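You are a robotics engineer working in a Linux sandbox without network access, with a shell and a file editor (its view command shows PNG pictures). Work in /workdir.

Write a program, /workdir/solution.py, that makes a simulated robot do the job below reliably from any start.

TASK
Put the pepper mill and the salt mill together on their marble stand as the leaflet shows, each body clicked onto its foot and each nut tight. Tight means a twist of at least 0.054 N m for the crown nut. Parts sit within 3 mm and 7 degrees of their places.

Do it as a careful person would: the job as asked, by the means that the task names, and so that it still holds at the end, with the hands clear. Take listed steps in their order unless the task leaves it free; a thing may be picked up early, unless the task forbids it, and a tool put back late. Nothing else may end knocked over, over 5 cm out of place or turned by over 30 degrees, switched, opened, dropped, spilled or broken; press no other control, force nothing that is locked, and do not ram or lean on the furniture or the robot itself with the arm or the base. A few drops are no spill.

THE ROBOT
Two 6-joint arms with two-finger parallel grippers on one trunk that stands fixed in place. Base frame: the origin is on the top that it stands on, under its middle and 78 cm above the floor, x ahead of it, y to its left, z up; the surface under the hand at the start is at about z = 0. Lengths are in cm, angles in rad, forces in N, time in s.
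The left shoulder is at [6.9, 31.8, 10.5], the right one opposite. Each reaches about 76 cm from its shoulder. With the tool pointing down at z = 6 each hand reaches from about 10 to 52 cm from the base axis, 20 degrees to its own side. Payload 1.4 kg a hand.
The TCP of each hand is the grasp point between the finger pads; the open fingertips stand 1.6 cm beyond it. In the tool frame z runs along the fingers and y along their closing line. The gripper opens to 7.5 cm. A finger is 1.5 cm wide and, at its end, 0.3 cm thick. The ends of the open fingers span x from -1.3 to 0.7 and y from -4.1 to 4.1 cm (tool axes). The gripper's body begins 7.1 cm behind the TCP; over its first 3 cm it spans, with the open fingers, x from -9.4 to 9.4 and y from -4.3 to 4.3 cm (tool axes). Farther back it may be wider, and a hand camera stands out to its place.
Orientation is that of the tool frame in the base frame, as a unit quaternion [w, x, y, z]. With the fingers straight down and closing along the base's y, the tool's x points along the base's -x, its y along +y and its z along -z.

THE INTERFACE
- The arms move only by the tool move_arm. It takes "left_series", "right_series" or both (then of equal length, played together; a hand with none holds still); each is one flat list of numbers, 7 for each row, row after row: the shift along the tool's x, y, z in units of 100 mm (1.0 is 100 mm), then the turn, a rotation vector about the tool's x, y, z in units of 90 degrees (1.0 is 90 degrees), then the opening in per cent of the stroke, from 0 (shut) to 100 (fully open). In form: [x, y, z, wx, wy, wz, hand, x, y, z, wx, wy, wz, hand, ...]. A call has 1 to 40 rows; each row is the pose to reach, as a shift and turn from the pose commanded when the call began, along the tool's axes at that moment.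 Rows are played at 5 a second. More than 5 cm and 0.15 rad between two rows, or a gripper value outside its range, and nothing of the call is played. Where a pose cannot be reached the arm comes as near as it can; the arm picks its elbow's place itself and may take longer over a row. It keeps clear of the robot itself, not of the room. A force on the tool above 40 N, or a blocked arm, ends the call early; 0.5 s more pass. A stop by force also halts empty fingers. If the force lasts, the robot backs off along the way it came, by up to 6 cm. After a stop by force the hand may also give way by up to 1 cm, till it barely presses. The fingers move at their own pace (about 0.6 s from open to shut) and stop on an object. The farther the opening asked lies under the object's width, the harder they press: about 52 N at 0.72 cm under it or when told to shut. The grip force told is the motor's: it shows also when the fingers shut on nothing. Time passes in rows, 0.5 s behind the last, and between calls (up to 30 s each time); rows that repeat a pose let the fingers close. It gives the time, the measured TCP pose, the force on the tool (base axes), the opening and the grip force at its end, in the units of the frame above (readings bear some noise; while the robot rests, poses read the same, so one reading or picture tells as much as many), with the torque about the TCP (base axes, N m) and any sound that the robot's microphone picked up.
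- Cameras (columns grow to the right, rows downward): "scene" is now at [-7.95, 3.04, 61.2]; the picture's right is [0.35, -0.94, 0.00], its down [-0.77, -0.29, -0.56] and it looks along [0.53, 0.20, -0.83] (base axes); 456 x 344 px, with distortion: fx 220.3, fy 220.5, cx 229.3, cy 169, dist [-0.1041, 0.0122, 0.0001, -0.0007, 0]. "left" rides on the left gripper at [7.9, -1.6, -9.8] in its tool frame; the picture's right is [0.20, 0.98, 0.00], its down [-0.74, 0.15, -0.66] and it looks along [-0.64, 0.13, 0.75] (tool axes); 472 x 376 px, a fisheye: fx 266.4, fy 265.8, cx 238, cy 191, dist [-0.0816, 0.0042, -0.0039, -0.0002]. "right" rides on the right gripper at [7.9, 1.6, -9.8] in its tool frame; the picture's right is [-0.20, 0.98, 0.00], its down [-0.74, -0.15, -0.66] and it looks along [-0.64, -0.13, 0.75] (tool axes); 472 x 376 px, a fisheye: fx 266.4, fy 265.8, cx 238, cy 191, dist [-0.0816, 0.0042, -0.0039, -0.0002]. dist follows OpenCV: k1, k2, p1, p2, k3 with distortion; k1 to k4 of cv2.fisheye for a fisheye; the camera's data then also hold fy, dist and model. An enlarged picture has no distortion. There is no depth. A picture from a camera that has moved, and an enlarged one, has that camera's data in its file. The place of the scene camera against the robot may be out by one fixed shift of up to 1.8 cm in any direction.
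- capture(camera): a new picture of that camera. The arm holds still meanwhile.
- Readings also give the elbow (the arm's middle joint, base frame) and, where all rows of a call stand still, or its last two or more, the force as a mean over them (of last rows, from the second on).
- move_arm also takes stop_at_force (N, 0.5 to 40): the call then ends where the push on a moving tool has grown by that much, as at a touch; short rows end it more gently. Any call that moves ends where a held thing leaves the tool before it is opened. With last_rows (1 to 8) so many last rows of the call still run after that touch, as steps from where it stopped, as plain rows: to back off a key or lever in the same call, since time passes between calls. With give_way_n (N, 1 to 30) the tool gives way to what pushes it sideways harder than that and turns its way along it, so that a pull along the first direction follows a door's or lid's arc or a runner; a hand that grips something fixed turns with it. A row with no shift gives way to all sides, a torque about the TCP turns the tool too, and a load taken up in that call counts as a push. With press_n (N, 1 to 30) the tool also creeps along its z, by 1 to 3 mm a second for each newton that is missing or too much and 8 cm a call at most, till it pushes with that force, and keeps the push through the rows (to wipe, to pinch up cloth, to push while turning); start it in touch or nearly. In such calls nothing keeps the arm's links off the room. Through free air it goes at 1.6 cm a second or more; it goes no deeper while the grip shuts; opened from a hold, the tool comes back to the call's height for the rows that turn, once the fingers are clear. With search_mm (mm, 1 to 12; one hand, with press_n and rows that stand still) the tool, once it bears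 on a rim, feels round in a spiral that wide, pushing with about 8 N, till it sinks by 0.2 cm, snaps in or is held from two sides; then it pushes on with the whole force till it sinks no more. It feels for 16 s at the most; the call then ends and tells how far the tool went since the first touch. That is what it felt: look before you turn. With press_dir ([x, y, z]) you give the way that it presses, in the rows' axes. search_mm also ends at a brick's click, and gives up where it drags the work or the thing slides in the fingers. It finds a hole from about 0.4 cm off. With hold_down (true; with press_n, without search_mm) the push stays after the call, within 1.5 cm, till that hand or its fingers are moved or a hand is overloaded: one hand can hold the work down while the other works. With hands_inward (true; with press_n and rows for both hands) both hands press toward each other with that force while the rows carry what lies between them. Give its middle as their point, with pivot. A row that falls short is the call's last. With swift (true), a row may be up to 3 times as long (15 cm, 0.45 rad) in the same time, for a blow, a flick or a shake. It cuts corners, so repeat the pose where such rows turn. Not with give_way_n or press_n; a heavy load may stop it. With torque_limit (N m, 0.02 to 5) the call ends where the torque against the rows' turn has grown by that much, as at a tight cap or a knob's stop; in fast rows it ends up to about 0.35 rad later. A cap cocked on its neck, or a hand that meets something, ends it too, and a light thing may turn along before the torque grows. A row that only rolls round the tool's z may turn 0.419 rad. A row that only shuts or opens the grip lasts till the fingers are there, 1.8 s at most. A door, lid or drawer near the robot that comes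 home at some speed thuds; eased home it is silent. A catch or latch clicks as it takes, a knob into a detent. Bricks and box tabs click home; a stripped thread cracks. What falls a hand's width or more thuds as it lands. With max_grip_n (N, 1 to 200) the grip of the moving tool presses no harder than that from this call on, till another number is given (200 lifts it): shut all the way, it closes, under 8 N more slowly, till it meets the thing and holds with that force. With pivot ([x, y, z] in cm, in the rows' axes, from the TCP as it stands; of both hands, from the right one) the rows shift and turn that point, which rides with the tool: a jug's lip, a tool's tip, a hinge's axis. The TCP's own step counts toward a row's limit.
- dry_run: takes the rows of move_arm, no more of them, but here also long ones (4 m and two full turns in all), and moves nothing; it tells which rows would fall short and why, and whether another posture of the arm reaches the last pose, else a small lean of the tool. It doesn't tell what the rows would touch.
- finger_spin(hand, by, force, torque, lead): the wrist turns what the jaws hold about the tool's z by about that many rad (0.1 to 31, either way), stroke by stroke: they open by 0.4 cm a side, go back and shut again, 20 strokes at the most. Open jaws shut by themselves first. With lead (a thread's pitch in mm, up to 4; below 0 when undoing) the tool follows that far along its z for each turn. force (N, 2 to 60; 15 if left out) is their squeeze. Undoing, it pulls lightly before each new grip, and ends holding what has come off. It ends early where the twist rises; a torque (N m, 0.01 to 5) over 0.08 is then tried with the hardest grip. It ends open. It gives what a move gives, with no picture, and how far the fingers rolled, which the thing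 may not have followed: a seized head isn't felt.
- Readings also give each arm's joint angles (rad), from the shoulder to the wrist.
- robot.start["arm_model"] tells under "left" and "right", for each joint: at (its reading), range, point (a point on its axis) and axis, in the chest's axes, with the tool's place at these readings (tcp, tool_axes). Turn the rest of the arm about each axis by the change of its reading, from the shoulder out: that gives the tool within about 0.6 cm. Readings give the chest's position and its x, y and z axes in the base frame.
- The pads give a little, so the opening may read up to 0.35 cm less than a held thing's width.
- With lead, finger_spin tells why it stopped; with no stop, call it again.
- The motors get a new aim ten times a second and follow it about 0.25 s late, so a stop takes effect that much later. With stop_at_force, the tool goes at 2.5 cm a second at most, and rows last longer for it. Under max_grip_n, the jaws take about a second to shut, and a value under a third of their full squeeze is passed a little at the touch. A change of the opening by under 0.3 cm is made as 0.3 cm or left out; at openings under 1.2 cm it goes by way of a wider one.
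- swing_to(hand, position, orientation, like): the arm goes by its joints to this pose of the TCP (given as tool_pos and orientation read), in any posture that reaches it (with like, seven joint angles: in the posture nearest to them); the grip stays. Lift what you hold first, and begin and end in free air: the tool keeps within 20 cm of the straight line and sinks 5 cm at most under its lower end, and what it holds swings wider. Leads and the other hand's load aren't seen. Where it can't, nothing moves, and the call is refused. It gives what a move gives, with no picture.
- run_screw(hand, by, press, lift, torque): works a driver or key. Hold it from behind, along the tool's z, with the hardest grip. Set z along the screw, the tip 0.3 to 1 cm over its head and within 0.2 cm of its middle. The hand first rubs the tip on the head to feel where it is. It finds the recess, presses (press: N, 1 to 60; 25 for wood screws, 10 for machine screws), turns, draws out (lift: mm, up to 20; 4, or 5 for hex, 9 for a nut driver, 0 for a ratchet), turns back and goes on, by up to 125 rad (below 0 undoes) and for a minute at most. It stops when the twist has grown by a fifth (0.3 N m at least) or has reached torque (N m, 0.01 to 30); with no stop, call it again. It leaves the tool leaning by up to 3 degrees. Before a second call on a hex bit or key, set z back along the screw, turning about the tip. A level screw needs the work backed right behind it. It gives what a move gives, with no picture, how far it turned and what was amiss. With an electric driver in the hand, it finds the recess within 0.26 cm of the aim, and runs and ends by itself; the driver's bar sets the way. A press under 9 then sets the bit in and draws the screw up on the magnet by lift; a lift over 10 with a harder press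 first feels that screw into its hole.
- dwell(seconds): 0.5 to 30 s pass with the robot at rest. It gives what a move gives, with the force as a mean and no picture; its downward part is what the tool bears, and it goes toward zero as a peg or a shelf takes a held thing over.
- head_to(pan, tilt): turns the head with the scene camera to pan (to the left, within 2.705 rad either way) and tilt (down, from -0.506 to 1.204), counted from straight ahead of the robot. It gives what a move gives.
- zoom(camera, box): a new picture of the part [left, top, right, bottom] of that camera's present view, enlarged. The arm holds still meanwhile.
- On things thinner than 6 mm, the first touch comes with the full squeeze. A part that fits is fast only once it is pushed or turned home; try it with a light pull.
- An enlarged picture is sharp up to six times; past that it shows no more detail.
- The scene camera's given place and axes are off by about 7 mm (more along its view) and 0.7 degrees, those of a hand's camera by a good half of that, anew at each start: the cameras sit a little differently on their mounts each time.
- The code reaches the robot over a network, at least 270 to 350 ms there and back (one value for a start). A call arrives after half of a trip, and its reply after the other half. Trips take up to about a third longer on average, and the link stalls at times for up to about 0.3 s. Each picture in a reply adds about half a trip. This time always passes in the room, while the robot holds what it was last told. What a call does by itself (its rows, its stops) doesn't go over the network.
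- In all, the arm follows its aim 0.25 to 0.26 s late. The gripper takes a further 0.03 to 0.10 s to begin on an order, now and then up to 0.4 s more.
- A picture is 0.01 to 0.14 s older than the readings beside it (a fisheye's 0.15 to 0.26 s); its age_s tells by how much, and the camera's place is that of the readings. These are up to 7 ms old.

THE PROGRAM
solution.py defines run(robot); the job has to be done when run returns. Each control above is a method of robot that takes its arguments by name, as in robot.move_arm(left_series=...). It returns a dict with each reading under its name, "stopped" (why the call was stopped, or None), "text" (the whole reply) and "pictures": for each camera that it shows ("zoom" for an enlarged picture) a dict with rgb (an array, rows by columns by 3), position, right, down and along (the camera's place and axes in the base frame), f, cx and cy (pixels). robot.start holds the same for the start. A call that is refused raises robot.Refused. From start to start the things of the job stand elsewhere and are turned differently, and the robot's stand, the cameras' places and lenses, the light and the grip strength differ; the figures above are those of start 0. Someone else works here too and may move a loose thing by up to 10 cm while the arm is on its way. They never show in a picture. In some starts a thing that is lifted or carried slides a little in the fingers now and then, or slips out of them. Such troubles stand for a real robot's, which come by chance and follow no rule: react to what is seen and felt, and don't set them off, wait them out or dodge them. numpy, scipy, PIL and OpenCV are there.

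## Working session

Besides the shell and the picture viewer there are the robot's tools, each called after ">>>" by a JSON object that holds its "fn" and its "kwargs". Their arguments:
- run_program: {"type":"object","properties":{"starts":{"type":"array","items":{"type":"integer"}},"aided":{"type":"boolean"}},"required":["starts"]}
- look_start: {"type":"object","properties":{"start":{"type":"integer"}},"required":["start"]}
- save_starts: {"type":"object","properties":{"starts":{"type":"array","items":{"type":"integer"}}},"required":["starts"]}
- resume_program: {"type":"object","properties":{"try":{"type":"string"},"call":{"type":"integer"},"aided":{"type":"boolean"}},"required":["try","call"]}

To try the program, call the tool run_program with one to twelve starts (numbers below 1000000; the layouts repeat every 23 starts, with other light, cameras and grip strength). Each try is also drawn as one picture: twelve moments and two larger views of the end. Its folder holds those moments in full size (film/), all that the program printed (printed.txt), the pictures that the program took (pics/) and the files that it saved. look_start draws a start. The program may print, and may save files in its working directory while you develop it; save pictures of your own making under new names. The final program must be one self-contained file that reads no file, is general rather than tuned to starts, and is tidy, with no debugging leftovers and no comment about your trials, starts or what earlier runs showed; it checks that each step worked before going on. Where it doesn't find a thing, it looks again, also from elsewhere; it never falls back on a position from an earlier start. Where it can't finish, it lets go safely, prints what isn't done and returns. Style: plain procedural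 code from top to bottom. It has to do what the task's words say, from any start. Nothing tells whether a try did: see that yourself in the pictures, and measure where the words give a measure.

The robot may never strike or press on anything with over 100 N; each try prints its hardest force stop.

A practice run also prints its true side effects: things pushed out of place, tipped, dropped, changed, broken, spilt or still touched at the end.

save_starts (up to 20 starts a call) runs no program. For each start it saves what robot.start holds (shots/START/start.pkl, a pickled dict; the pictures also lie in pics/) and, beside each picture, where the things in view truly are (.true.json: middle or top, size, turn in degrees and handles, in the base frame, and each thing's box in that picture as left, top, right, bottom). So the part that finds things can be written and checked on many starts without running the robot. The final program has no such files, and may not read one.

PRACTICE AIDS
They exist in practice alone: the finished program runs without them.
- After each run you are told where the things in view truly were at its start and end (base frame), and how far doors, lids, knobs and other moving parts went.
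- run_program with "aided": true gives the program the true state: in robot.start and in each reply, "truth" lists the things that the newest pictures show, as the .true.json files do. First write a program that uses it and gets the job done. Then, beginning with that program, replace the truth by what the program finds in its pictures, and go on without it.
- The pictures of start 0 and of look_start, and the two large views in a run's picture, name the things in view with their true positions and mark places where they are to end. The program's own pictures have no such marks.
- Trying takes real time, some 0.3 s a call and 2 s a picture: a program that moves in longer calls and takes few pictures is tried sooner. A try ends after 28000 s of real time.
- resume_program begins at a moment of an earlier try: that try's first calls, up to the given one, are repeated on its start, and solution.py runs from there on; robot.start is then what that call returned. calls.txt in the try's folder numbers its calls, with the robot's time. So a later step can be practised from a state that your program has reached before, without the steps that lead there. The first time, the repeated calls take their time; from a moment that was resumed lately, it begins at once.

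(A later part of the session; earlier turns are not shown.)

```bash
cd /workdir; cat src/3_sight.py src/4_survey.py
```

```text
# ---------------------------------------------------------------- pictures

def camera_of(picture):
    image = np.sqrt(picture['rgb'].astype(np.float32) / 255 + 0.02)
    return SimpleNamespace(
        pos=np.array(picture['position'], float),
        R=squared_up(np.c_[picture['right'], picture['down'], picture['along']]),
        focal=np.array([picture['f'], picture.get('fy', picture['f'])]),
        centre=np.array([picture['cx'], picture['cy']]), size=np.array(image.shape[1::-1]),
        model=picture.get('model'), dist=picture.get('dist'),
        rgb=picture['rgb'], image=cv2.GaussianBlur(image, (0, 0), 0.7), fields={}, blinds=[])


def project(cam, X):
    v = (X - cam.pos) @ cam.R
    xy = v[..., :2] / np.maximum(v[..., 2:], 1e-3)
    if cam.model:
        r = np.linalg.norm(xy, axis=-1, keepdims=True) + 1e-9
        bent = np.arctan(r) if cam.model == 'fisheye' else r
        xy = xy * bent / r * (1 + cam.dist[0] * bent ** 2 + cam.dist[1] * bent ** 4)
    return xy * cam.focal + cam.centre


def in_frame(cam, pixels, border=3):
    return ((pixels > border) & (pixels < cam.size - 1 - border)).all(-1)


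def ray_axes(cam, point):
    """The camera's axes, turned to look straight at a point."""
    return swing(cam.R[:, 2], unit(point - cam.pos)) @ cam.R


def hand_camera_pose(q=None, errors=None):
    P, R = tool_pose(q, errors)
    return P + R @ S.mount.pos, R @ S.mount.R


def blinds_for(camera):
    """Half-spaces, in a camera's frame, of the convex pieces of the arm that hide things from it."""
    lens, (P, R) = S.lens[camera], tool_pose()
    pieces = [piece @ R.T + P for piece in hand_pieces(S.width)]
    if camera == 'left':
        pieces = pieces[:5]
    else:
        joints, cube = chain(S.q)[2][1:], box(*[(-3.2, 3.2)] * 3)
        pieces += [np.vstack([a + cube, b + cube]) for a, b in zip(joints, joints[1:])]
    return [half_spaces((piece - lens.pos) @ lens.R) for piece in pieces]


def look(points, margin, camera='left'):
    """An enlarged picture that shows these points with a margin (cm) round them."""
    lens = S.lens[camera]
    if camera == 'left':
        lens.pos, lens.R = hand_camera_pose()
    points = np.atleast_2d(points)
    pixels = project(lens, points)
    border = margin * lens.focal[0] / np.linalg.norm(points - lens.pos, axis=1)[:, None]
    low, high = (pixels - border).min(0), (pixels + border).max(0)
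    shape = lens.size if camera == 'scene' else np.full(2, lens.size[1])
    half = shape / 2 * np.clip(((high - low) / shape).max(), 1 / 6.5, 0.99)
    middle = np.clip((low + high) / 2, half, lens.size - half)
    reply = S.robot.zoom(camera=camera, box=[int(v) for v in np.r_[middle - half, middle + half]])
    cam = camera_of(reply['pictures']['zoom'])
    cam.pos, cam.R, cam.blinds = lens.pos.copy(), lens.R.copy(), blinds_for(camera)
    return cam


def hues(cam):
    """The picture without its brightness, which takes out shadows and the marble's veins."""
    logs = np.log(cam.image)
    return copy(cam, image=0.8 * (logs - logs.mean(2, keepdims=True)), fields={})


def sample(image, pixels):
    pixels = pixels.astype(np.float32)
    return cv2.remap(image, pixels[..., 0], pixels[..., 1], cv2.INTER_LINEAR, borderMode=cv2.BORDER_REPLICATE)


# ---------------------------------------------------------------- outlines

def line(a, b, step):
    """Points along a straight edge, each with its direction and how far it may be smoothed."""
    a, b = np.array(a, float), np.array(b, float)
    count = int(np.ceil(np.linalg.norm(b - a) / step))
    u = (np.arange(count)[:, None] + 0.5) / count
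    return np.c_[a + u * (b - a), np.tile(unit(b - a), (count, 1)), np.full(count, 0.26)]


def arc(r, z, angle):
    """Edge points on a level circle round the axis."""
    c, s = np.cos(angle), np.sin(angle)
    return np.c_[r * c, r * s, z + 0 * c, -s, c, 0 * c, 0 * c]


def turned_outline(profile, eye, step):
    """Silhouette and sharp rims of a turned part, in its own frame."""
    far, bearing = np.hypot(eye[0], eye[1]), np.arctan2(eye[1], eye[0])
    sides = np.roll(profile, -1, 0) - profile
    normals = unit(np.c_[sides[:, 1], -sides[:, 0]])
    edges = []
    for i, (r, z) in enumerate(profile):
        count = int(2 * np.pi * r / step)
        angle = (np.arange(count) + 0.5) * 2 * np.pi / max(count, 1)
        before, after = (n[0] * (far * np.cos(angle) - r) + n[1] * (eye[2] - z) > 0 for n in normals[[i - 1, i]])
        sharp = normals[i - 1] @ normals[i] < 0.6
        edges.append(arc(r, z, angle[(before ^ after) | (before & after & sharp)] + bearing))
        if normals[i, 0] > 0.01:
            grazing = (r - normals[i, 1] * (eye[2] - z) / normals[i, 0]) / far
            if abs(grazing) < 1:
                r1, z1 = profile[i] + sides[i]
                for a in bearing + np.arccos(grazing) * np.array([1, -1]):
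                    c, s = np.cos(a), np.sin(a)
                    edges.append(line((r * c, r * s, z), (r1 * c, r1 * s, z1), step))
    return np.vstack(edges)


def spring_outline(eye, step, coils, held):
    """A spring's edges. With coils, also their run over its near side and, marked -1, their absence below it.

    The upper end of a held spring is left out, for it is easily mistaken for a coil.
    """
    edges = turned_outline(PROFILE['spring'], eye, 0.08 if coils else step)
    if not coils:
        return edges[edges[:, 2] < (2.5 if held else 3)]
    angle = np.arctan2(eye[1], eye[0]) + np.linspace(-1.15, 1.15, 7)
    runs = [arc(radius('spring'), z, angle) for z in np.linspace(0.05, height('spring') - 0.05, 24)]
    gaps = [arc(radius('spring'), z, angle) - np.eye(7)[6] for z in np.linspace(-0.1, -0.3, 6)]
    return np.vstack([edges] + runs + gaps)


def stand_outline(eye, step):
    (hx, hy), (lx, ly), edges = STAND_HALF, LABEL_HALF, []
    for side, y in zip((1, -1), SEAT_Y.values()):
        z = -STAND_THICK * (side * eye[0] > hx)
        edges.append(line((side * hx, -hy, z), (side * hx, hy, z), step))
        z = -STAND_THICK * (side * eye[1] > hy)
        edges.append(line((-hx, side * hy, z), (hx, side * hy, z), step))
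        for k in (1, -1):
            edges.append(line((LABEL_X + k * lx, y - ly + .5, 0), (LABEL_X + k * lx, y + ly - .5, 0), step))
            edges.append(line((LABEL_X - .2, y + k * ly, 0), (LABEL_X + .2, y + k * ly, 0), step))
        angle = np.arange(0, 2 * np.pi, step / radius('rim'))
        near = np.cos(angle) * eye[0] + np.sin(angle) * (eye[1] - y) > 0
        for r, raised in ((PROFILE['rim'][0, 0], near), (radius('rim'), ~near)):
            edges.append(arc(r, height('rim') * raised, angle) + y * np.eye(7)[1])
    return np.vstack(edges)


def fingers_outline(width, eye, step):
    edges = []
    for side in (1, -1):
        corners = finger_corners(width, side)
        for level, (a, b) in enumerate(zip(corners[:-2], corners[1:-1])):
            normals = np.cross(np.roll(a, -1, 0) - a, b - a)
            normals *= np.sign(((a - a.mean(0)) * normals).sum(1))[:, None]
            facing = ((eye - a) * normals).sum(1) > 0
            edges += [line(a[k], b[k], step) for k in range(4) if facing[k] != facing[k - 1]]
            edges += [line(a[k], a[(k + 1) % 4], step / 2) for k in range(4) if facing[k] and level == 0]
    return np.vstack(edges)


def hidden_by_turned(part, X, eye):
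    """Which points a turned part hides from the eye."""
    start, way = (X - part.pos) @ part.R, unit(eye - X) @ part.R
    a = PROFILE[part.kind] - [0.015, 0]
    side = np.roll(a, -1, 0) - a
    rise = np.where(np.abs(side[:, 1]) < 1e-3, 1e-3, side[:, 1])
    slope = side[:, 0] / rise
    r0, dr = a[:, 0] + slope * (start[:, 2:] - a[:, 1]), slope * way[:, 2:]
    A = (way[:, :2] ** 2).sum(1, keepdims=True) - dr ** 2
    B = (way[:, :2] * start[:, :2]).sum(1, keepdims=True) - r0 * dr
    disc = B ** 2 - A * ((start[:, :2] ** 2).sum(1, keepdims=True) - r0 ** 2)
    hidden = np.zeros(len(X), bool)
    for sign in (1, -1):
        t = (-B + sign * np.sqrt(np.maximum(disc, 0))) / (A + 1e-12)
        u = (start[:, 2:] + t * way[:, 2:] - a[:, 1]) / rise
        hidden |= ((disc > 0) & (t > 0.08) & (u >= 0) & (u <= 1)).any(1)
    return hidden


def hidden_by_hand(cam, X):
    V, hidden = (X - cam.pos) @ cam.R, np.zeros(len(X), bool)
    for planes in cam.blinds:
        away = V @ planes[:, :3].T
        t = -planes[:, 3] / (away + 1e-12)
        hidden |= np.where(away < 0, t, 0).max(1).clip(0) < np.where(away >= 0, t, 1).min(1).clip(None, 1)
    return hidden


def outline(cam, item, others=(), spacing=4.0, clipped=True, coils=False):
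    """Rows of (point, direction, smoothing length) for the edges of a thing that the camera sees."""
    eye = (cam.pos - item.pos) @ item.R
    step = spacing * np.linalg.norm(eye) / cam.focal[0]
    if item.kind == 'stand':
        edges = stand_outline(eye, step)
    elif item.kind == 'fingers':
        edges = fingers_outline(item.width, eye, step)
    elif item.kind == 'spring':
        edges = spring_outline(eye, step, coils, getattr(item, 'held', False))
    else:
        edges = turned_outline(PROFILE[item.kind], eye, step)
    edges = np.c_[edges[:, :3] @ item.R.T + item.pos, edges[:, 3:6] @ item.R.T, edges[:, 6]]
    if clipped:
        edges = edges[in_frame(cam, project(cam, edges[:, :3]))]
        if item.kind != 'fingers':
            edges = edges[~hidden_by_hand(cam, edges[:, :3])]
    sight = unit(on_axis(item, 1) - cam.pos)
    for other in [item] + [o for o in others if o is not item]:
        if other.kind in PROFILE and (item.kind == 'stand' or np.linalg.norm(
                np.cross(on_axis(other, height(other.kind) / 2) - cam.pos, sight)) < 5 + height(other.kind) + (
                height(item.kind) if item.kind in PROFILE else 0)):
            edges = edges[~hidden_by_turned(other, edges[:, :3], cam.pos)]
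    return edges


def in_picture(cam, edges):
    """Pixels of edge points and the unit normals of the edges there."""
    pixels = project(cam, edges[:, :3])
    along = unit(project(cam, edges[:, :3] + 0.01 * edges[:, 3:6]) - pixels)
    return pixels, np.c_[-along[:, 1], along[:, 0]]


# ---------------------------------------------------------------- matching

def edge_field(cam, blur):
    """Direction of the edges at this scale as a doubled angle, fading out where they are faint."""
    blur = 1.4 ** np.round(np.log(max(blur, 1.0)) / np.log(1.4))
    if blur not in cam.fields:
        soft = cv2.GaussianBlur(cam.image, (0, 0), blur) * (blur * 2.5 / 8)
        gx, gy = cv2.Sobel(soft, -1, 1, 0), cv2.Sobel(soft, -1, 0, 1)
        xx, xy, yy = (gx * gx).sum(2), (gx * gy).sum(2), (gy * gy).sum(2)
        cam.fields[blur] = (np.dstack([xx - yy, 2 * xy]) / (xx + yy + 0.05 ** 2)[..., None]).astype(np.float32)
    return cam.fields[blur]


def match(cam, edges, shifts, grain):
    """How well the edges agree with the picture for each shift; grain is the shifts' spacing."""
    if len(edges) < 8:
        return np.zeros(len(shifts))
    edges = edges[np.linspace(0, len(edges) - 1, min(len(edges), 160)).astype(int)]
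    nx, ny = in_picture(cam, edges)[1].T
    field = edge_field(cam, 0.4 * grain * cam.focal[0] / np.linalg.norm(edges[:, :3].mean(0) - cam.pos))
    pixels = project(cam, edges[None, :, :3] + shifts[:, None])
    found = sample(field, pixels)
    agree = np.maximum(found[..., 0] * (nx * nx - ny * ny) + found[..., 1] * 2 * nx * ny, 0) ** 2
    return (agree * in_frame(cam, pixels) * np.where(edges[:, 6] < 0, -1, 1)).mean(1)


def grid(reach, grain, depth=0.0, layer=1.0):
    """Points of a level grid, or of several such layers."""
    u, w = (np.arange(-round(span / step), round(span / step) + 1) * step
            for span, step in ((reach, grain), (depth, layer)))
    return np.stack(np.meshgrid(u, u, w), -1).reshape(-1, 3)


def best_shift(cams, items, others, reach, axes, depth=0.0):
    """The shift at which the items' outlines match best, and how well they do.

    It is sought within `reach` along the first two axes and within `depth` along the third.
    """
    others = items + [o for o in others if not any(o is item for item in items)]
    outlines = [np.vstack([outline(cam, item, others, 2.5, coils=True) for item in items]) for cam in cams]
    weights = np.array([min(len(edges), 60) for edges in outlines]) + 1e-6
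    shift, grain, layer = np.zeros(3), max(reach / 12, 0.05), max(depth / 6, 0.1)
    for steps in (grid(reach, grain, depth, layer), grid(1.4 * grain, grain / 3, min(depth, 2 * layer), layer / 3)):
        shifts = shift + steps
        scores = weights @ [match(cam, edges, shifts @ axes.T, grain) for cam, edges in zip(cams, outlines)]
        scores *= 1 - 0.1 * ((shifts / [reach, reach, depth + 1e-6]) ** 2).sum(1)
        shift, grain = shifts[scores.argmax()], grain / 3
    return axes @ shift, scores.max() / weights.sum()


def snap(cams, item, others, reach, axes=np.eye(3), depth=0.0):
    shift, score = best_shift(cams, [item], others, reach, axes, depth)
    item.pos = item.pos + shift
    return score


def nearest_edges(cam, edges, width):
    """For each edge point: the offset along its normal to a strong edge near by, and its strength."""
    pixels, normals = in_picture(cam, edges)
    span = np.maximum(3, edges[:, 6] * cam.focal[0] / np.linalg.norm(edges[:, :3] - cam.pos, axis=1))
    along = normals[:, ::-1] * [1, -1] * span[:, None]
    steps = np.arange(-width - 1, width + 1.01, 0.5)
    across = pixels[:, None] + steps[:, None] * normals[:, None]
    strip = sum(sample(cam.image, across + k * along[:, None]) for k in np.arange(-3, 4) / 7) / 7
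    slope = np.linalg.norm(strip[:, 2:] - strip[:, :-2], axis=2)
    left, middle, right = slope[:, :-2], slope[:, 1:-1], slope[:, 2:]
    merit = ((middle > left) & (middle >= right)) * np.minimum(middle, 0.1) * np.exp(-1.4 * (steps[2:-2] / width) ** 2)
    best = np.arange(len(edges)), merit.argmax(1)
    curve = np.minimum(left[best] - 2 * middle[best] + right[best], -1e-6)
    offset = steps[2:-2][best[1]] + np.clip(0.25 * (left[best] - right[best]) / curve, -0.5, 0.5)
    return normals, offset, np.clip(middle[best] / 0.03, 0, 1) * (merit[best] > 0)


def slack(movers, about, shift=0.0, turn=0.0, axes=np.eye(3)):
    """How far things or cameras may be, together, from their supposed pose: along and about the axes."""
    basis = np.zeros((6, 6))
    basis[:3, :3], basis[3:, 3:] = axes * shift, axes * turn
    return movers, np.array(about), basis


def refine(cams, items, slacks, others=(), widths=(0.25, 0.15, 0.1, 0.05, 0.03)):
    """Move what has slack until the outlines of the items lie on picture edges, sought within the widths.

    Each item gets `support`, the share of its outline that is confirmed. Returns the first slack's covariance.
    """
    others = list(items) + [o for o in others if not any(o is item for item in items)]
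    spent = np.zeros(6 * len(slacks))
    for reach in widths:
        found = [np.zeros((0, len(spent) + 4))]
        for cam in cams:
            width = np.clip(reach * cam.focal[0] / np.linalg.norm(items[0].pos - cam.pos), 2.5, 14)
            for number, item in enumerate(items):
                edges = outline(cam, item, others, 4.0 if cam is cams[0] else 2.0)
                if not len(edges):
                    continue
                normals, offset, strength = nearest_edges(cam, edges, width)
                X = edges[:, :3]
                pull = np.stack([((project(cam, X + 1e-3 * e) - project(cam, X)) * normals).sum(1) / 1e-3
                                 for e in np.eye(3)], 1)
                found.append(np.column_stack(
                    [sum((mover is item) - (mover is cam) for mover in movers)
                     * np.c_[pull, np.cross(X - about, pull)] @ basis for movers, about, basis in slacks]
                    + [offset, strength, np.tile([max(0.8, 0.35 * width), number], (len(X), 1))]))
        found, change = np.vstack(found), np.zeros(len(spent))
        J, (offset, strength, scale, owner) = found[:, :-4], found[:, -4:].T
        for _ in range(8):
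            weight = strength / (1 + ((offset - J @ change) / scale) ** 2) ** 2 / (3 * scale) ** 2
            information = J.T @ (J * weight[:, None]) + np.eye(len(spent))
            change = np.linalg.solve(information, J.T @ (weight * offset) - spent)
        spent += change
        for (movers, about, basis), amounts in zip(slacks, change.reshape(-1, 6)):
            shift, turn = (basis @ amounts)[:3], rot((basis @ amounts)[3:])
            for mover in movers:
                mover.pos, mover.R = about + turn @ (mover.pos - about) + shift, turn @ mover.R
    confirmed = strength * (np.abs(offset - J @ change) < 1.8 * scale)
    for number, item in enumerate(items):
        item.support = confirmed[owner == number].sum() / max((owner == number).sum(), 20)
    basis = slacks[0][2]
    return basis @ np.linalg.inv(information)[:6, :6] @ basis.T


# ---------------------------------------------------------------- calibration

WIDE = (0.8, 0.65, 0.5, 0.4, 0.27, 0.2, 0.13)


def bearing(point):
    out = point - S.arm.points[0]
    return np.arctan2(out[1], out[0])


def lookout(heading, distance=17, z=25, tilt=27 * DEG):
    """A pose above everything on the table, looking outward from the arm's base."""
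    base = S.arm.points[0]
    return (np.array([base[0] + distance * np.cos(heading), base[1] + distance * np.sin(heading), z]),
            tool_axes(heading, tilt))


def rise_from_start():
    """Go straight up, then draw the hand in and to the left, out of the scene camera's view."""
    reset_aim()
    P, R = tool_pose()
    heading = bearing(P)
    move((P + UP * max(0, 14.5 - P[2]), R), (np.r_[P[:2], 25], tool_axes(heading, 30 * DEG)), lookout(heading))
    glide(*lookout(60 * DEG))


def calibrate_mount():
    """Find where the hand camera sits, from the outline of the open fingers."""
    for _ in range(3):
        P, R = tool_pose()
        cam = look(P + np.array([(0, -4.2, 1), (0, 4.2, 1), (-2, 0, -3)]) @ R.T, 1.5)
        fingers = thing('fingers', P, R, width=S.width)
        for reach, depth in ((1.4, 1.6), (0.3, 0.6)):
            snap([cam], fingers, (), reach, ray_axes(cam, P), depth)
        refine([cam], [fingers], [slack([fingers], P, 0.5)])
        S.mount.pos = S.mount.pos - R.T @ (fingers.pos - P)
        if fingers.support > 0.62:
            return
        glide(*lookout(bearing(P) - 25 * DEG))
    raise Trouble('the fingers were not seen clearly')


def stand_pattern(grain):
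    """The stand from above with some board round it, as logarithms of red/green and green/blue."""
    x, y = np.meshgrid(*[np.arange(-half - 1.4, half + 1.41, grain / 4) for half in STAND_HALF], indexing='ij')
    pattern = np.tile(np.float32([.15, .65]), x.shape + (1,))
    pattern[(np.abs(x) < STAND_HALF[0]) & (np.abs(y) < STAND_HALF[1])] = .05, .1
    for mill, colour in (('pepper', (.55, .35)), ('salt', (-.9, -.15))):
        aside = np.abs(y - SEAT_Y[mill])
        label = (np.abs(x - LABEL_X) < LABEL_HALF[0]) & (aside < LABEL_HALF[1])
        pattern[label | (np.abs(np.hypot(x, aside) - 2.77) < 0.2)] = colour
    return cv2.resize(pattern, None, fx=0.25, fy=0.25, interpolation=cv2.INTER_AREA)


def stand_guesses(cam, middle, grain=0.4):
    """For each turn of the stand, the place where its colours match best; the likeliest first."""
    colours = np.log(cam.rgb.astype(np.float32) + 15)
    colours, pattern = colours[..., :2] - colours[..., 1:], stand_pattern(grain)
    u = np.arange(-52, 52, grain)
    plane, guesses = np.stack(np.meshgrid(u, u, [0], indexing='ij'), -1)[:, :, 0], []
    for yaw in np.arange(0, 360, 6) * DEG:
        places = middle + plane @ rot(UP * yaw).T
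        pixels = project(cam, places)
        above = sample(colours, pixels) * in_frame(cam, pixels)[..., None]
        scores = cv2.matchTemplate(above, pattern, cv2.TM_CCOEFF_NORMED)
        corner = np.unravel_index(scores.argmax(), scores.shape)
        guesses.append((scores.max(), thing('stand', places[tuple(corner + np.array(pattern.shape[:2]) // 2)],
                                            rot(UP * yaw))))
    return sorted(guesses, key=lambda guess: -guess[0])


def fit_stand(cam, guess, reach):
    """The stand as a picture shows it, with the covariance of its pose; None if it is not seen clearly."""
    plain = hues(cam)
    for turn in sorted(box(*[(0, -5, 5)] * 3), key=np.linalg.norm)[:11]:
        stand = thing('stand', guess.pos, rot(turn * DEG) @ guess.R)
        loose = [slack([stand], stand.pos, 2.0, 0.1)]
        snap([plain], stand, things(), reach, ray_axes(cam, stand.pos), 0.6 * reach)
        refine([plain], [stand], loose, things(), WIDE)
        stand.spread = refine([cam], [stand], loose, things(), (0.13, 0.1, 0.05))
        if stand.support > 0.85:
            return stand
    return None


def find_stand():
    """Search the scene camera's view for the stand. Returns it and a close picture of it."""
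    lens = S.lens['scene']
    z = BLOCK_THICK + STAND_THICK
    ahead = lens.pos + lens.R[:, 2] * (z - lens.pos[2]) / lens.R[2, 2]
    for heading in (None, 100 * DEG, -20 * DEG):
        if heading:
            glide(*lookout(heading))
        for _, stand in stand_guesses(look(ahead, 42, 'scene'), ahead)[:2]:
            close = look(stand.pos, 10.5, 'scene')
            plain = hues(close)
            snap([plain], stand, things(), 1.5)
            for cam, widths in ((plain, WIDE), (close, WIDE[-2:])):
                refine([cam], [stand], [slack([stand], stand.pos, 1.0, [.01, .01, .1])], things(), widths)
            if stand.support > 0.65:
                pos = close.pos + (stand.pos - close.pos) * (z - close.pos[2]) / (stand.pos - close.pos)[2]
                return thing('stand', pos, rot(UP * yaw_of(stand))), close
    raise Trouble('the marble stand was not found')


def sight_stand(q, cam, reach):
    """Measure the hand camera's pose against the stand and refit the arm's errors. Tells whether that worked."""
    cam.pos, cam.R = hand_camera_pose(q)
    stand = fit_stand(cam, S.stand, reach)
    if stand:
        whiten = np.linalg.inv(np.linalg.cholesky(stand.spread + np.diag([.07] * 3 + [.004] * 3) ** 2))
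        S.sights.append((q, (stand.pos - cam.pos) @ cam.R, cam.R.T @ stand.R, whiten))
        fit_errors()
    return bool(stand)


def fit_errors():
    def misses(x):
        errors, pos, R = x[:-4] * ERROR_SPREAD, x[-4:-1], rot(UP * x[-1])
        out = [x[:-4], [(pos[2] - BLOCK_THICK - STAND_THICK) / 0.5]]
        for q, seen_pos, seen_R, whiten in S.sights:
            eye, axes = hand_camera_pose(q, errors)
            out.append(whiten @ np.r_[eye + axes @ seen_pos - pos, rotvec(axes @ seen_R @ R.T)])
        return np.concatenate(out)

    x = np.r_[S.errors / ERROR_SPREAD, S.stand.pos, yaw_of(S.stand)]
    miss = misses(x)
    J = np.array([(misses(x + 1e-3 * e) - miss) / 1e-3 for e in np.eye(len(x))]).T
    for step in range(8):
        weight = 1 / np.sqrt(1 + (miss / 2) ** 2 * (step > 1))
        x = x - np.linalg.solve(J.T @ (J * weight[:, None]), J.T @ (weight * miss))
        miss = misses(x)
    S.errors, S.stand.pos, S.stand.R = x[:-4] * ERROR_SPREAD, x[-4:-1], rot(UP * x[-1])


def calibrate_arm():
    """Look at the stand from several postures, the low ones last."""
    S.sights, unclear = [], []
    for turn, side, back, z, tilt in ((0, 0, 13, 25, 27), (40, 0, 6, 22, 30), (0, 8, 9, 23, 38), (-40, 0, 6, 22, 30),
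                                      (0, -7, 9, 22, 20), (25, 0, 7, 14, 8), (-20, 0, 6, 14, 38), (0, 0, 3, 22, 22)):
        heading = bearing(S.stand.pos) + turn * DEG
        P = S.stand.pos + rot(UP * heading) @ [-back, side, 0]
        move((np.r_[P[:2], z], tool_axes(heading, tilt * DEG)))
        reach = 4.0 if len(S.sights) < 1 else 2.5 if len(S.sights) < 3 else 1.5
        cam = look(S.stand.pos + box((-4.6, 4.6), (-9, 9), [0]) @ S.stand.R.T, 0.5 + reach)
        if not sight_stand(S.q, cam, reach):
            unclear.append((S.q, cam))
    for q, cam in unclear:
        sight_stand(q, cam, 1.0)
    if len(S.sights) < 5:
        raise Trouble('the stand was not seen well enough to calibrate the arm')


def calibrate_scene(cam, seen):
    """Correct the scene camera's pose by a picture in which the stand, now known, was seen elsewhere."""
    turn = S.stand.R @ seen.R.T
    cam.pos, cam.R = S.stand.pos + turn @ (cam.pos - seen.pos), turn @ cam.R
    refine([cam], [S.stand], [slack([cam], S.stand.pos, 1.0, 0.014)], (), WIDE[3:])
    S.lens['scene'].pos, S.lens['scene'].R = cam.pos, cam.R


def get_ready(robot):
    S.robot, S.parts, S.holders, S.held = robot, {}, [], None
    learn_arm(robot.start)
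    S.lens = {camera: camera_of(robot.start['pictures'][camera]) for camera in ('left', 'scene')}
    P, R = chain(S.q)[:2]
    S.mount = thing('mount', (S.lens['left'].pos - P) @ R, R.T @ S.lens['left'].R)
    rise_from_start()
    calibrate_mount()
    seen, picture = find_stand()
    S.stand = copy(seen)
    glide(*lookout(30 * DEG))
    calibrate_arm()
    calibrate_scene(picture, seen)
```

```bash
cd /workdir; cat src/5_parts.py src/6_moves.py
```

```text
# ---------------------------------------------------------------- finding the parts

def colours_at(cam, X, others):
    """Logarithms of red/green, green/blue and blue at those of the points that the camera sees."""
    X = X[in_frame(cam, project(cam, X)) & ~hidden_by_hand(cam, X)]
    for other in others:
        X = X[~hidden_by_turned(other, X, cam.pos)]
    if not len(X):
        return np.zeros((0, 3))
    r, g, b = np.log(sample(cam.rgb, project(cam, X)[None])[0] + 8.0).T
    return np.c_[r - g, g - b, b]


def circle(part, r, h, count=24):
    angle = np.arange(count) * 2 * np.pi / count
    return on_axis(part, h) + r * np.c_[np.cos(angle), np.sin(angle)] @ part.R[:, :2].T


def appearance(cams, part, others):
    """How much of the ground round a part is board, and the part's colour against that ground."""
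    ground, colours = [], []
    r, h = {'shaft': (0.6, 2.2), 'ring': (1.45, 1.9)}.get(part.kind, (0.7 * radius(part.kind), 0.6 * height(part.kind)))
    for cam in cams:
        around = colours_at(cam, circle(part, footprint(part.kind) + 0.6, 0), others + [part])
        on_board = (np.abs(around[:, :2] - S.board_colour) < [0.14, 0.22]).all(1)
        own = colours_at(cam, circle(part, r, h), others)
        ground += list(on_board)
        if len(own) > 8 and on_board.sum() > 2:
            colours.append(np.median(own, axis=0) - np.median(around[on_board], axis=0))
    return (np.mean(ground), np.median(colours, axis=0)) if colours else (0.0, np.zeros(3))


def mills_for(kind, colour):
    """The mills that a part of this colour may belong to."""
    wood = ['salt'] if colour[0] < -0.4 else ['pepper'] if colour[0] > 0.17 and colour[1] > 0.05 else []
    if kind in WOODEN:
        return wood
    if wood or colour[1] > (0.08 if kind == 'ring' else -0.08):
        return []
    if kind in ('ring', 'shaft'):
        return ['salt' if colour[2] > 0.2 else 'pepper']
    return list(MILLS)


def footprint(kind):
    return radius('holder' if kind == 'shaft' else kind)


def with_holder(part):
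    """A part on the board together with what it stands in."""
    if part.kind != 'shaft':
        return [part]
    return [part, thing('holder', np.r_[on_axis(part, 1.2)[:2], board_z()])]


def seen_score(cams, part, others, shifts, grain):
    """Match of a part's outline in all pictures that show it, for each shift."""
    total, views = np.zeros(len(shifts)), 0.6
    centres = on_axis(part, min(height(part.kind) / 2, 2)) + shifts
    for cam in cams:
        seen = in_frame(cam, project(cam, centres), 8) & ~hidden_by_hand(cam, centres)
        for other in others:
            seen &= ~hidden_by_turned(other, centres, cam.pos)
        if seen.any():
            edges = np.vstack([outline(cam, piece, with_holder(part), 3, False) for piece in with_holder(part)])
            edges = edges[edges[:, 2] < board_z() + 5] if part.kind == 'shaft' else edges
            total = total + seen * match(cam, edges, shifts, grain)
            views = views + seen
    return total / views


def has_room(pos, kind, others):
    on_stand = np.abs((pos - S.stand.pos) @ S.stand.R)[..., :2] < np.add(STAND_HALF, footprint(kind) - 0.6)
    free = ~on_stand.all(-1)
    for other in others:
        free = free & (flat_distance(pos, other.pos) > footprint(kind) + footprint(other.kind) - 0.6)
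    return free


def candidates(cams, kind, others):
    """Places on the board that look like this kind of part, the likeliest first."""
    grain = 0.2 if radius(kind) < 1.2 else 0.3
    shifts, found = grid(3, grain), []
    for tile in np.r_[S.stand.pos[:2], board_z()] + grid(42, 6):
        if 12 < flat_distance(tile, S.arm.points[0]) < 54:
            scores = seen_score(cams, thing(kind, tile), [], shifts, grain) * has_room(tile + shifts, kind, others)
            for _ in range(3):
                best = scores.argmax()
                found.append((scores[best], tile + shifts[best]))
                scores[flat_distance(shifts, shifts[best]) < 1.5] = 0
    parts = []
    for score, pos in sorted(found, key=lambda f: -f[0]):
        if score < 0.12 or len(parts) > 9:
            break
        part = thing(kind, pos)
        ground, part.colour = appearance(cams, part, others)
        if ground > 0.45 and mills_for(kind, part.colour):
            shifts = grid(0.6, 0.1)
            scores = seen_score(cams, part, others, shifts, 0.15)
            part.pos, part.score = pos + shifts[scores.argmax()], scores.max() * min(1, ground / 0.7)
            parts.append(part)
    return sorted(parts, key=lambda p: -p.score)


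def find_lean(cams, shaft, others, reach):
    """Turn a shaft about its lower end to where its rod is seen."""
    leans, pivot = grid(reach, reach / 14), on_axis(shaft, 1.0)
    scores = np.zeros(len(leans))
    for cam in cams:
        edges = outline(cam, shaft, others, 2)
        for h in np.arange(4, 14, 1.5):
            piece = edges[np.abs((edges[:, :3] - shaft.pos) @ shaft.R[:, 2] - h) < 0.75]
            scores += match(cam, piece, leans * (h - 1), max(0.08, reach / 14 * h))
    best = leans[(scores * (1 - 0.1 * (leans ** 2).sum(1) / reach ** 2)).argmax()]
    shaft.R = swing(shaft.R[:, 2], unit(shaft.R[:, 2] + best)) @ shaft.R
    shaft.pos = pivot - shaft.R[:, 2]


def study_shaft(shaft):
    """Look at a shaft from two sides, since it may lean in its holder."""
    holder, cams = shaft.holder, []
    for turn in np.array([-30, 30]) * np.sign(bearing(shaft.pos) - bearing(tool_pose()[0])) * DEG:
        heading = bearing(shaft.pos) + turn
        glide(*raised(shaft.pos + rot(UP * heading) @ [-9, 0, 0], tool_axes(heading, 23 * DEG), 23))
        cam = look([shaft.pos, on_axis(shaft, 14)], 3.5)
        cam.pos = cam.pos - best_shift([cam], [holder, thing('cone', shaft.pos)], things(shaft), 1.8, cam.R)[0]
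        cams.append(cam)
    find_lean(cams, shaft, things(), 0.28)
    refine(cams, [shaft, holder], [slack([shaft], on_axis(shaft, 1), 0.05, [.05, .05, 0]),
                                   *[slack([cam], shaft.pos, 0.2) for cam in cams]], things(), WIDE[3:])


def things(but=None):
    """Everything that stands on the board or the stand."""
    return [t for t in [*S.parts.values(), *S.holders] if t is not but and t is not S.held]


def follow_stand():
    """If the stand is no longer where it was, find it again."""
    cam, stand = look(S.stand.pos, 10.5, 'scene'), copy(S.stand)
    refine([cam], [stand], [slack([stand], stand.pos, 0.1)], things())
    if stand.support < 0.4:
        S.stand = find_stand()[0]
        for part in S.parts.values():
            suppose_at(part, LEVEL[part.kind])


def survey(attempt):
    """Look over the whole board, from other places at each attempt, and find the parts that are still loose."""
    S.parts = {key: part for key, part in S.parts.items() if part.fitted}
    S.holders = [part.holder for part in S.parts.values() if part.kind == 'shaft']
    cams = []
    for turn in np.arange(-48, 61, 18) + (0, 9, -5, 4)[attempt]:
        glide(*lookout(bearing(S.stand.pos) + turn * DEG, 16, 22.5, 21 * DEG))
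        eye, axes = hand_camera_pose()
        cams.append(look(eye + axes @ [0, -4, 30], 15))
    if attempt:
        follow_stand()
    before = S.stand.pos + box((-6, -7, -8), range(-8, 9), [-STAND_THICK]) @ S.stand.R.T
    S.board_colour = np.median(np.vstack([colours_at(cam, before, things()) for cam in cams]), axis=0)[:2]
    for kind in ('body', 'foot', 'head', 'ring', 'shaft', 'spring', 'nut'):
        if all((mill, kind) in S.parts for mill in MILLS):
            continue
        for part in candidates(cams, kind, things()):
            mills = [mill for mill in mills_for(kind, part.colour) if (mill, kind) not in S.parts]
            if mills and has_room(part.pos, kind, things()):
                part.mill, part.fitted = mills[0], False
                S.parts[part.mill, kind] = part
                if kind == 'shaft':
                    part.holder = with_holder(part)[1]
                    S.holders.append(part.holder)
    S.area = half_spaces(np.array([t.pos[:2] for t in things()] + [S.stand.pos[:2] + k for k in np.eye(2)]))
    for shaft in [part for part in S.parts.values() if part.kind == 'shaft' and not part.fitted]:
        study_shaft(shaft)


# ---------------------------------------------------------------- moving among the parts

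def surface(part):
    """Points on a turned part, about 0.8 cm apart."""
    profile = PROFILE[part.kind]
    section = np.vstack([np.linspace(a, b, int(np.linalg.norm(b - a) / 0.8) + 1, endpoint=False)
                         for a, b in zip(profile, np.roll(profile, -1, 0))])
    return np.vstack([circle(part, r, h, int(8 * r) + 3) for r, h in section])


def obstacles(*but):
    top = S.stand.pos + box(np.linspace(-4.6, 4.6, 10), np.linspace(-9, 9, 19), [0]) @ S.stand.R.T
    return np.vstack([top] + [surface(t) for t in things() if not any(t is b for b in but)])


def clearance(poses, opening, cloud, held=None):
    """Least distance of the hand and what it holds from the cloud of points and from the board."""
    pieces = hand_pieces(opening)
    rear = np.vstack(pieces[4:])
    if held is not None:
        inside = thing(held.kind, *held.hold)
        pieces.append(np.vstack([circle(inside, radius(held.kind), h, 10) for h in (0, height(held.kind))]))
    pieces, gap = [half_spaces(piece) for piece in pieces], np.inf
    for P, R in poses:
        X = (cloud[flat_distance(cloud, P) < 20] - P) @ R
        gap = min([gap, (rear @ R[2]).min() + P[2] - board_z()]
                  + [(X @ planes[:, :3].T + planes[:, 3]).max(1).min(initial=np.inf) for planes in pieces])
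    return gap


def raised(P, R, z):
    """The pose lifted to at least z, and leaning outward as far as the arm needs to reach it."""
    if z <= P[2]:
        return P, R
    P, turn = np.r_[P[:2], z], rotvec(tool_axes(bearing(P), 54 * DEG) @ R.T)
    for share in np.linspace(0, 1, 11):
        if joint_room(posture_for(P, rot(turn * share) @ R)) > 0.04:
            return P, rot(turn * share) @ R
    raise Trouble('a pose is out of reach')


def travel(P, R, opening=None):
    """Go up, across and down to a pose, at the lowest height that clears everything."""
    S.drift = np.zeros(3)
    ends, cloud, best = [S.q, reachable_posture(P, R)], obstacles(), (-np.inf, None)
    opening = S.opening if opening is None else opening
    width = S.width if S.held else max(opening, S.width)
    needed = min(1.8, clearance([tool_pose(q) for q in ends], width, cloud, S.held) - 0.1)
    for z in np.arange(max(tool_pose()[0][2], P[2]), 33, 1.5):
        try:
            rise, fall = ([q] + postures_along(q, [raised(*tool_pose(q), z)], 3.2) for q in ends)
        except Trouble:
            continue
        postures = rise[1:] + postures_between(rise[-1], fall[-1]) + fall[-2::-1]
        gap = clearance([tool_pose(q) for q in postures], width, cloud, S.held)
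        best = max(best, (gap, postures), key=lambda b: b[0])
        if gap >= needed:
            break
    if best[0] < min(needed, 0.5):
        raise Trouble('there is no free way for the hand')
    play(aims_along(best[1]), [opening] * len(best[1]))


def shoulder_arc(about):
    """How the point `about` (tool frame) moves for each rad of the shoulder."""
    P, R = chain(S.q)[:2]
    return jacobian(S.q, P + R @ about)[:3, 1]


def miss_below(goal, about):
    """By how much the shoulder's arc would carry the point `about` past the goal."""
    P, R = tool_pose()
    miss, arc = goal - P - R @ about, shoulder_arc(about)
    return (miss - arc * miss[2] / arc[2])[:2]


def trim(goal, about, tolerance):
    """Aim the shoulder's arc at the goal. The wrist is rocked less and less, which overcomes its friction."""
    bias = np.array([-.0035, -.002, 0])
    for _ in range(2):
        miss = miss_below(goal, about)
        P, R = chain(S.q)[:2]
        J, arc = jacobian(S.q, P + R @ about)[:, 3:], shoulder_arc(about)
        A = np.vstack([J[:2] - np.outer(arc[:2] / arc[2], J[2]), 2.5 * J[3:]])
        wrist = S.q[3:] + np.linalg.lstsq(A, np.r_[miss, 0, 0, 0], rcond=None)[0]
        play([np.r_[(S.q - DROOP)[:3], wrist + bias + swing_size * FRICTION[3:]]
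              for swing_size in np.repeat([1.4, -1.3, 1.15, -1.0, 0.85, -0.6, 0], 2)[:-1]])
        if np.linalg.norm(miss_below(goal, about)) < tolerance:
            return
        bias += 0.5 * (wrist - S.q[3:])


def dip(depth, about):
    """Lower the hand by the shoulder alone; friction holds the other joints."""
    turn, rest = -depth / shoulder_arc(about)[2], S.q - DROOP
    count = int(abs(depth) / 0.2) + 2
    play([rest + np.eye(6)[1] * (turn * u + np.sign(turn) * FRICTION[1]) for u in np.linspace(0, 1, count)])


def pushing(force, about):
    """The change of aim that makes the point `about` push with this force (N)."""
    P, R = chain(S.q)[:2]
    return jacobian(S.q, P + R @ about)[:3].T @ force / 100 / STIFFNESS
```

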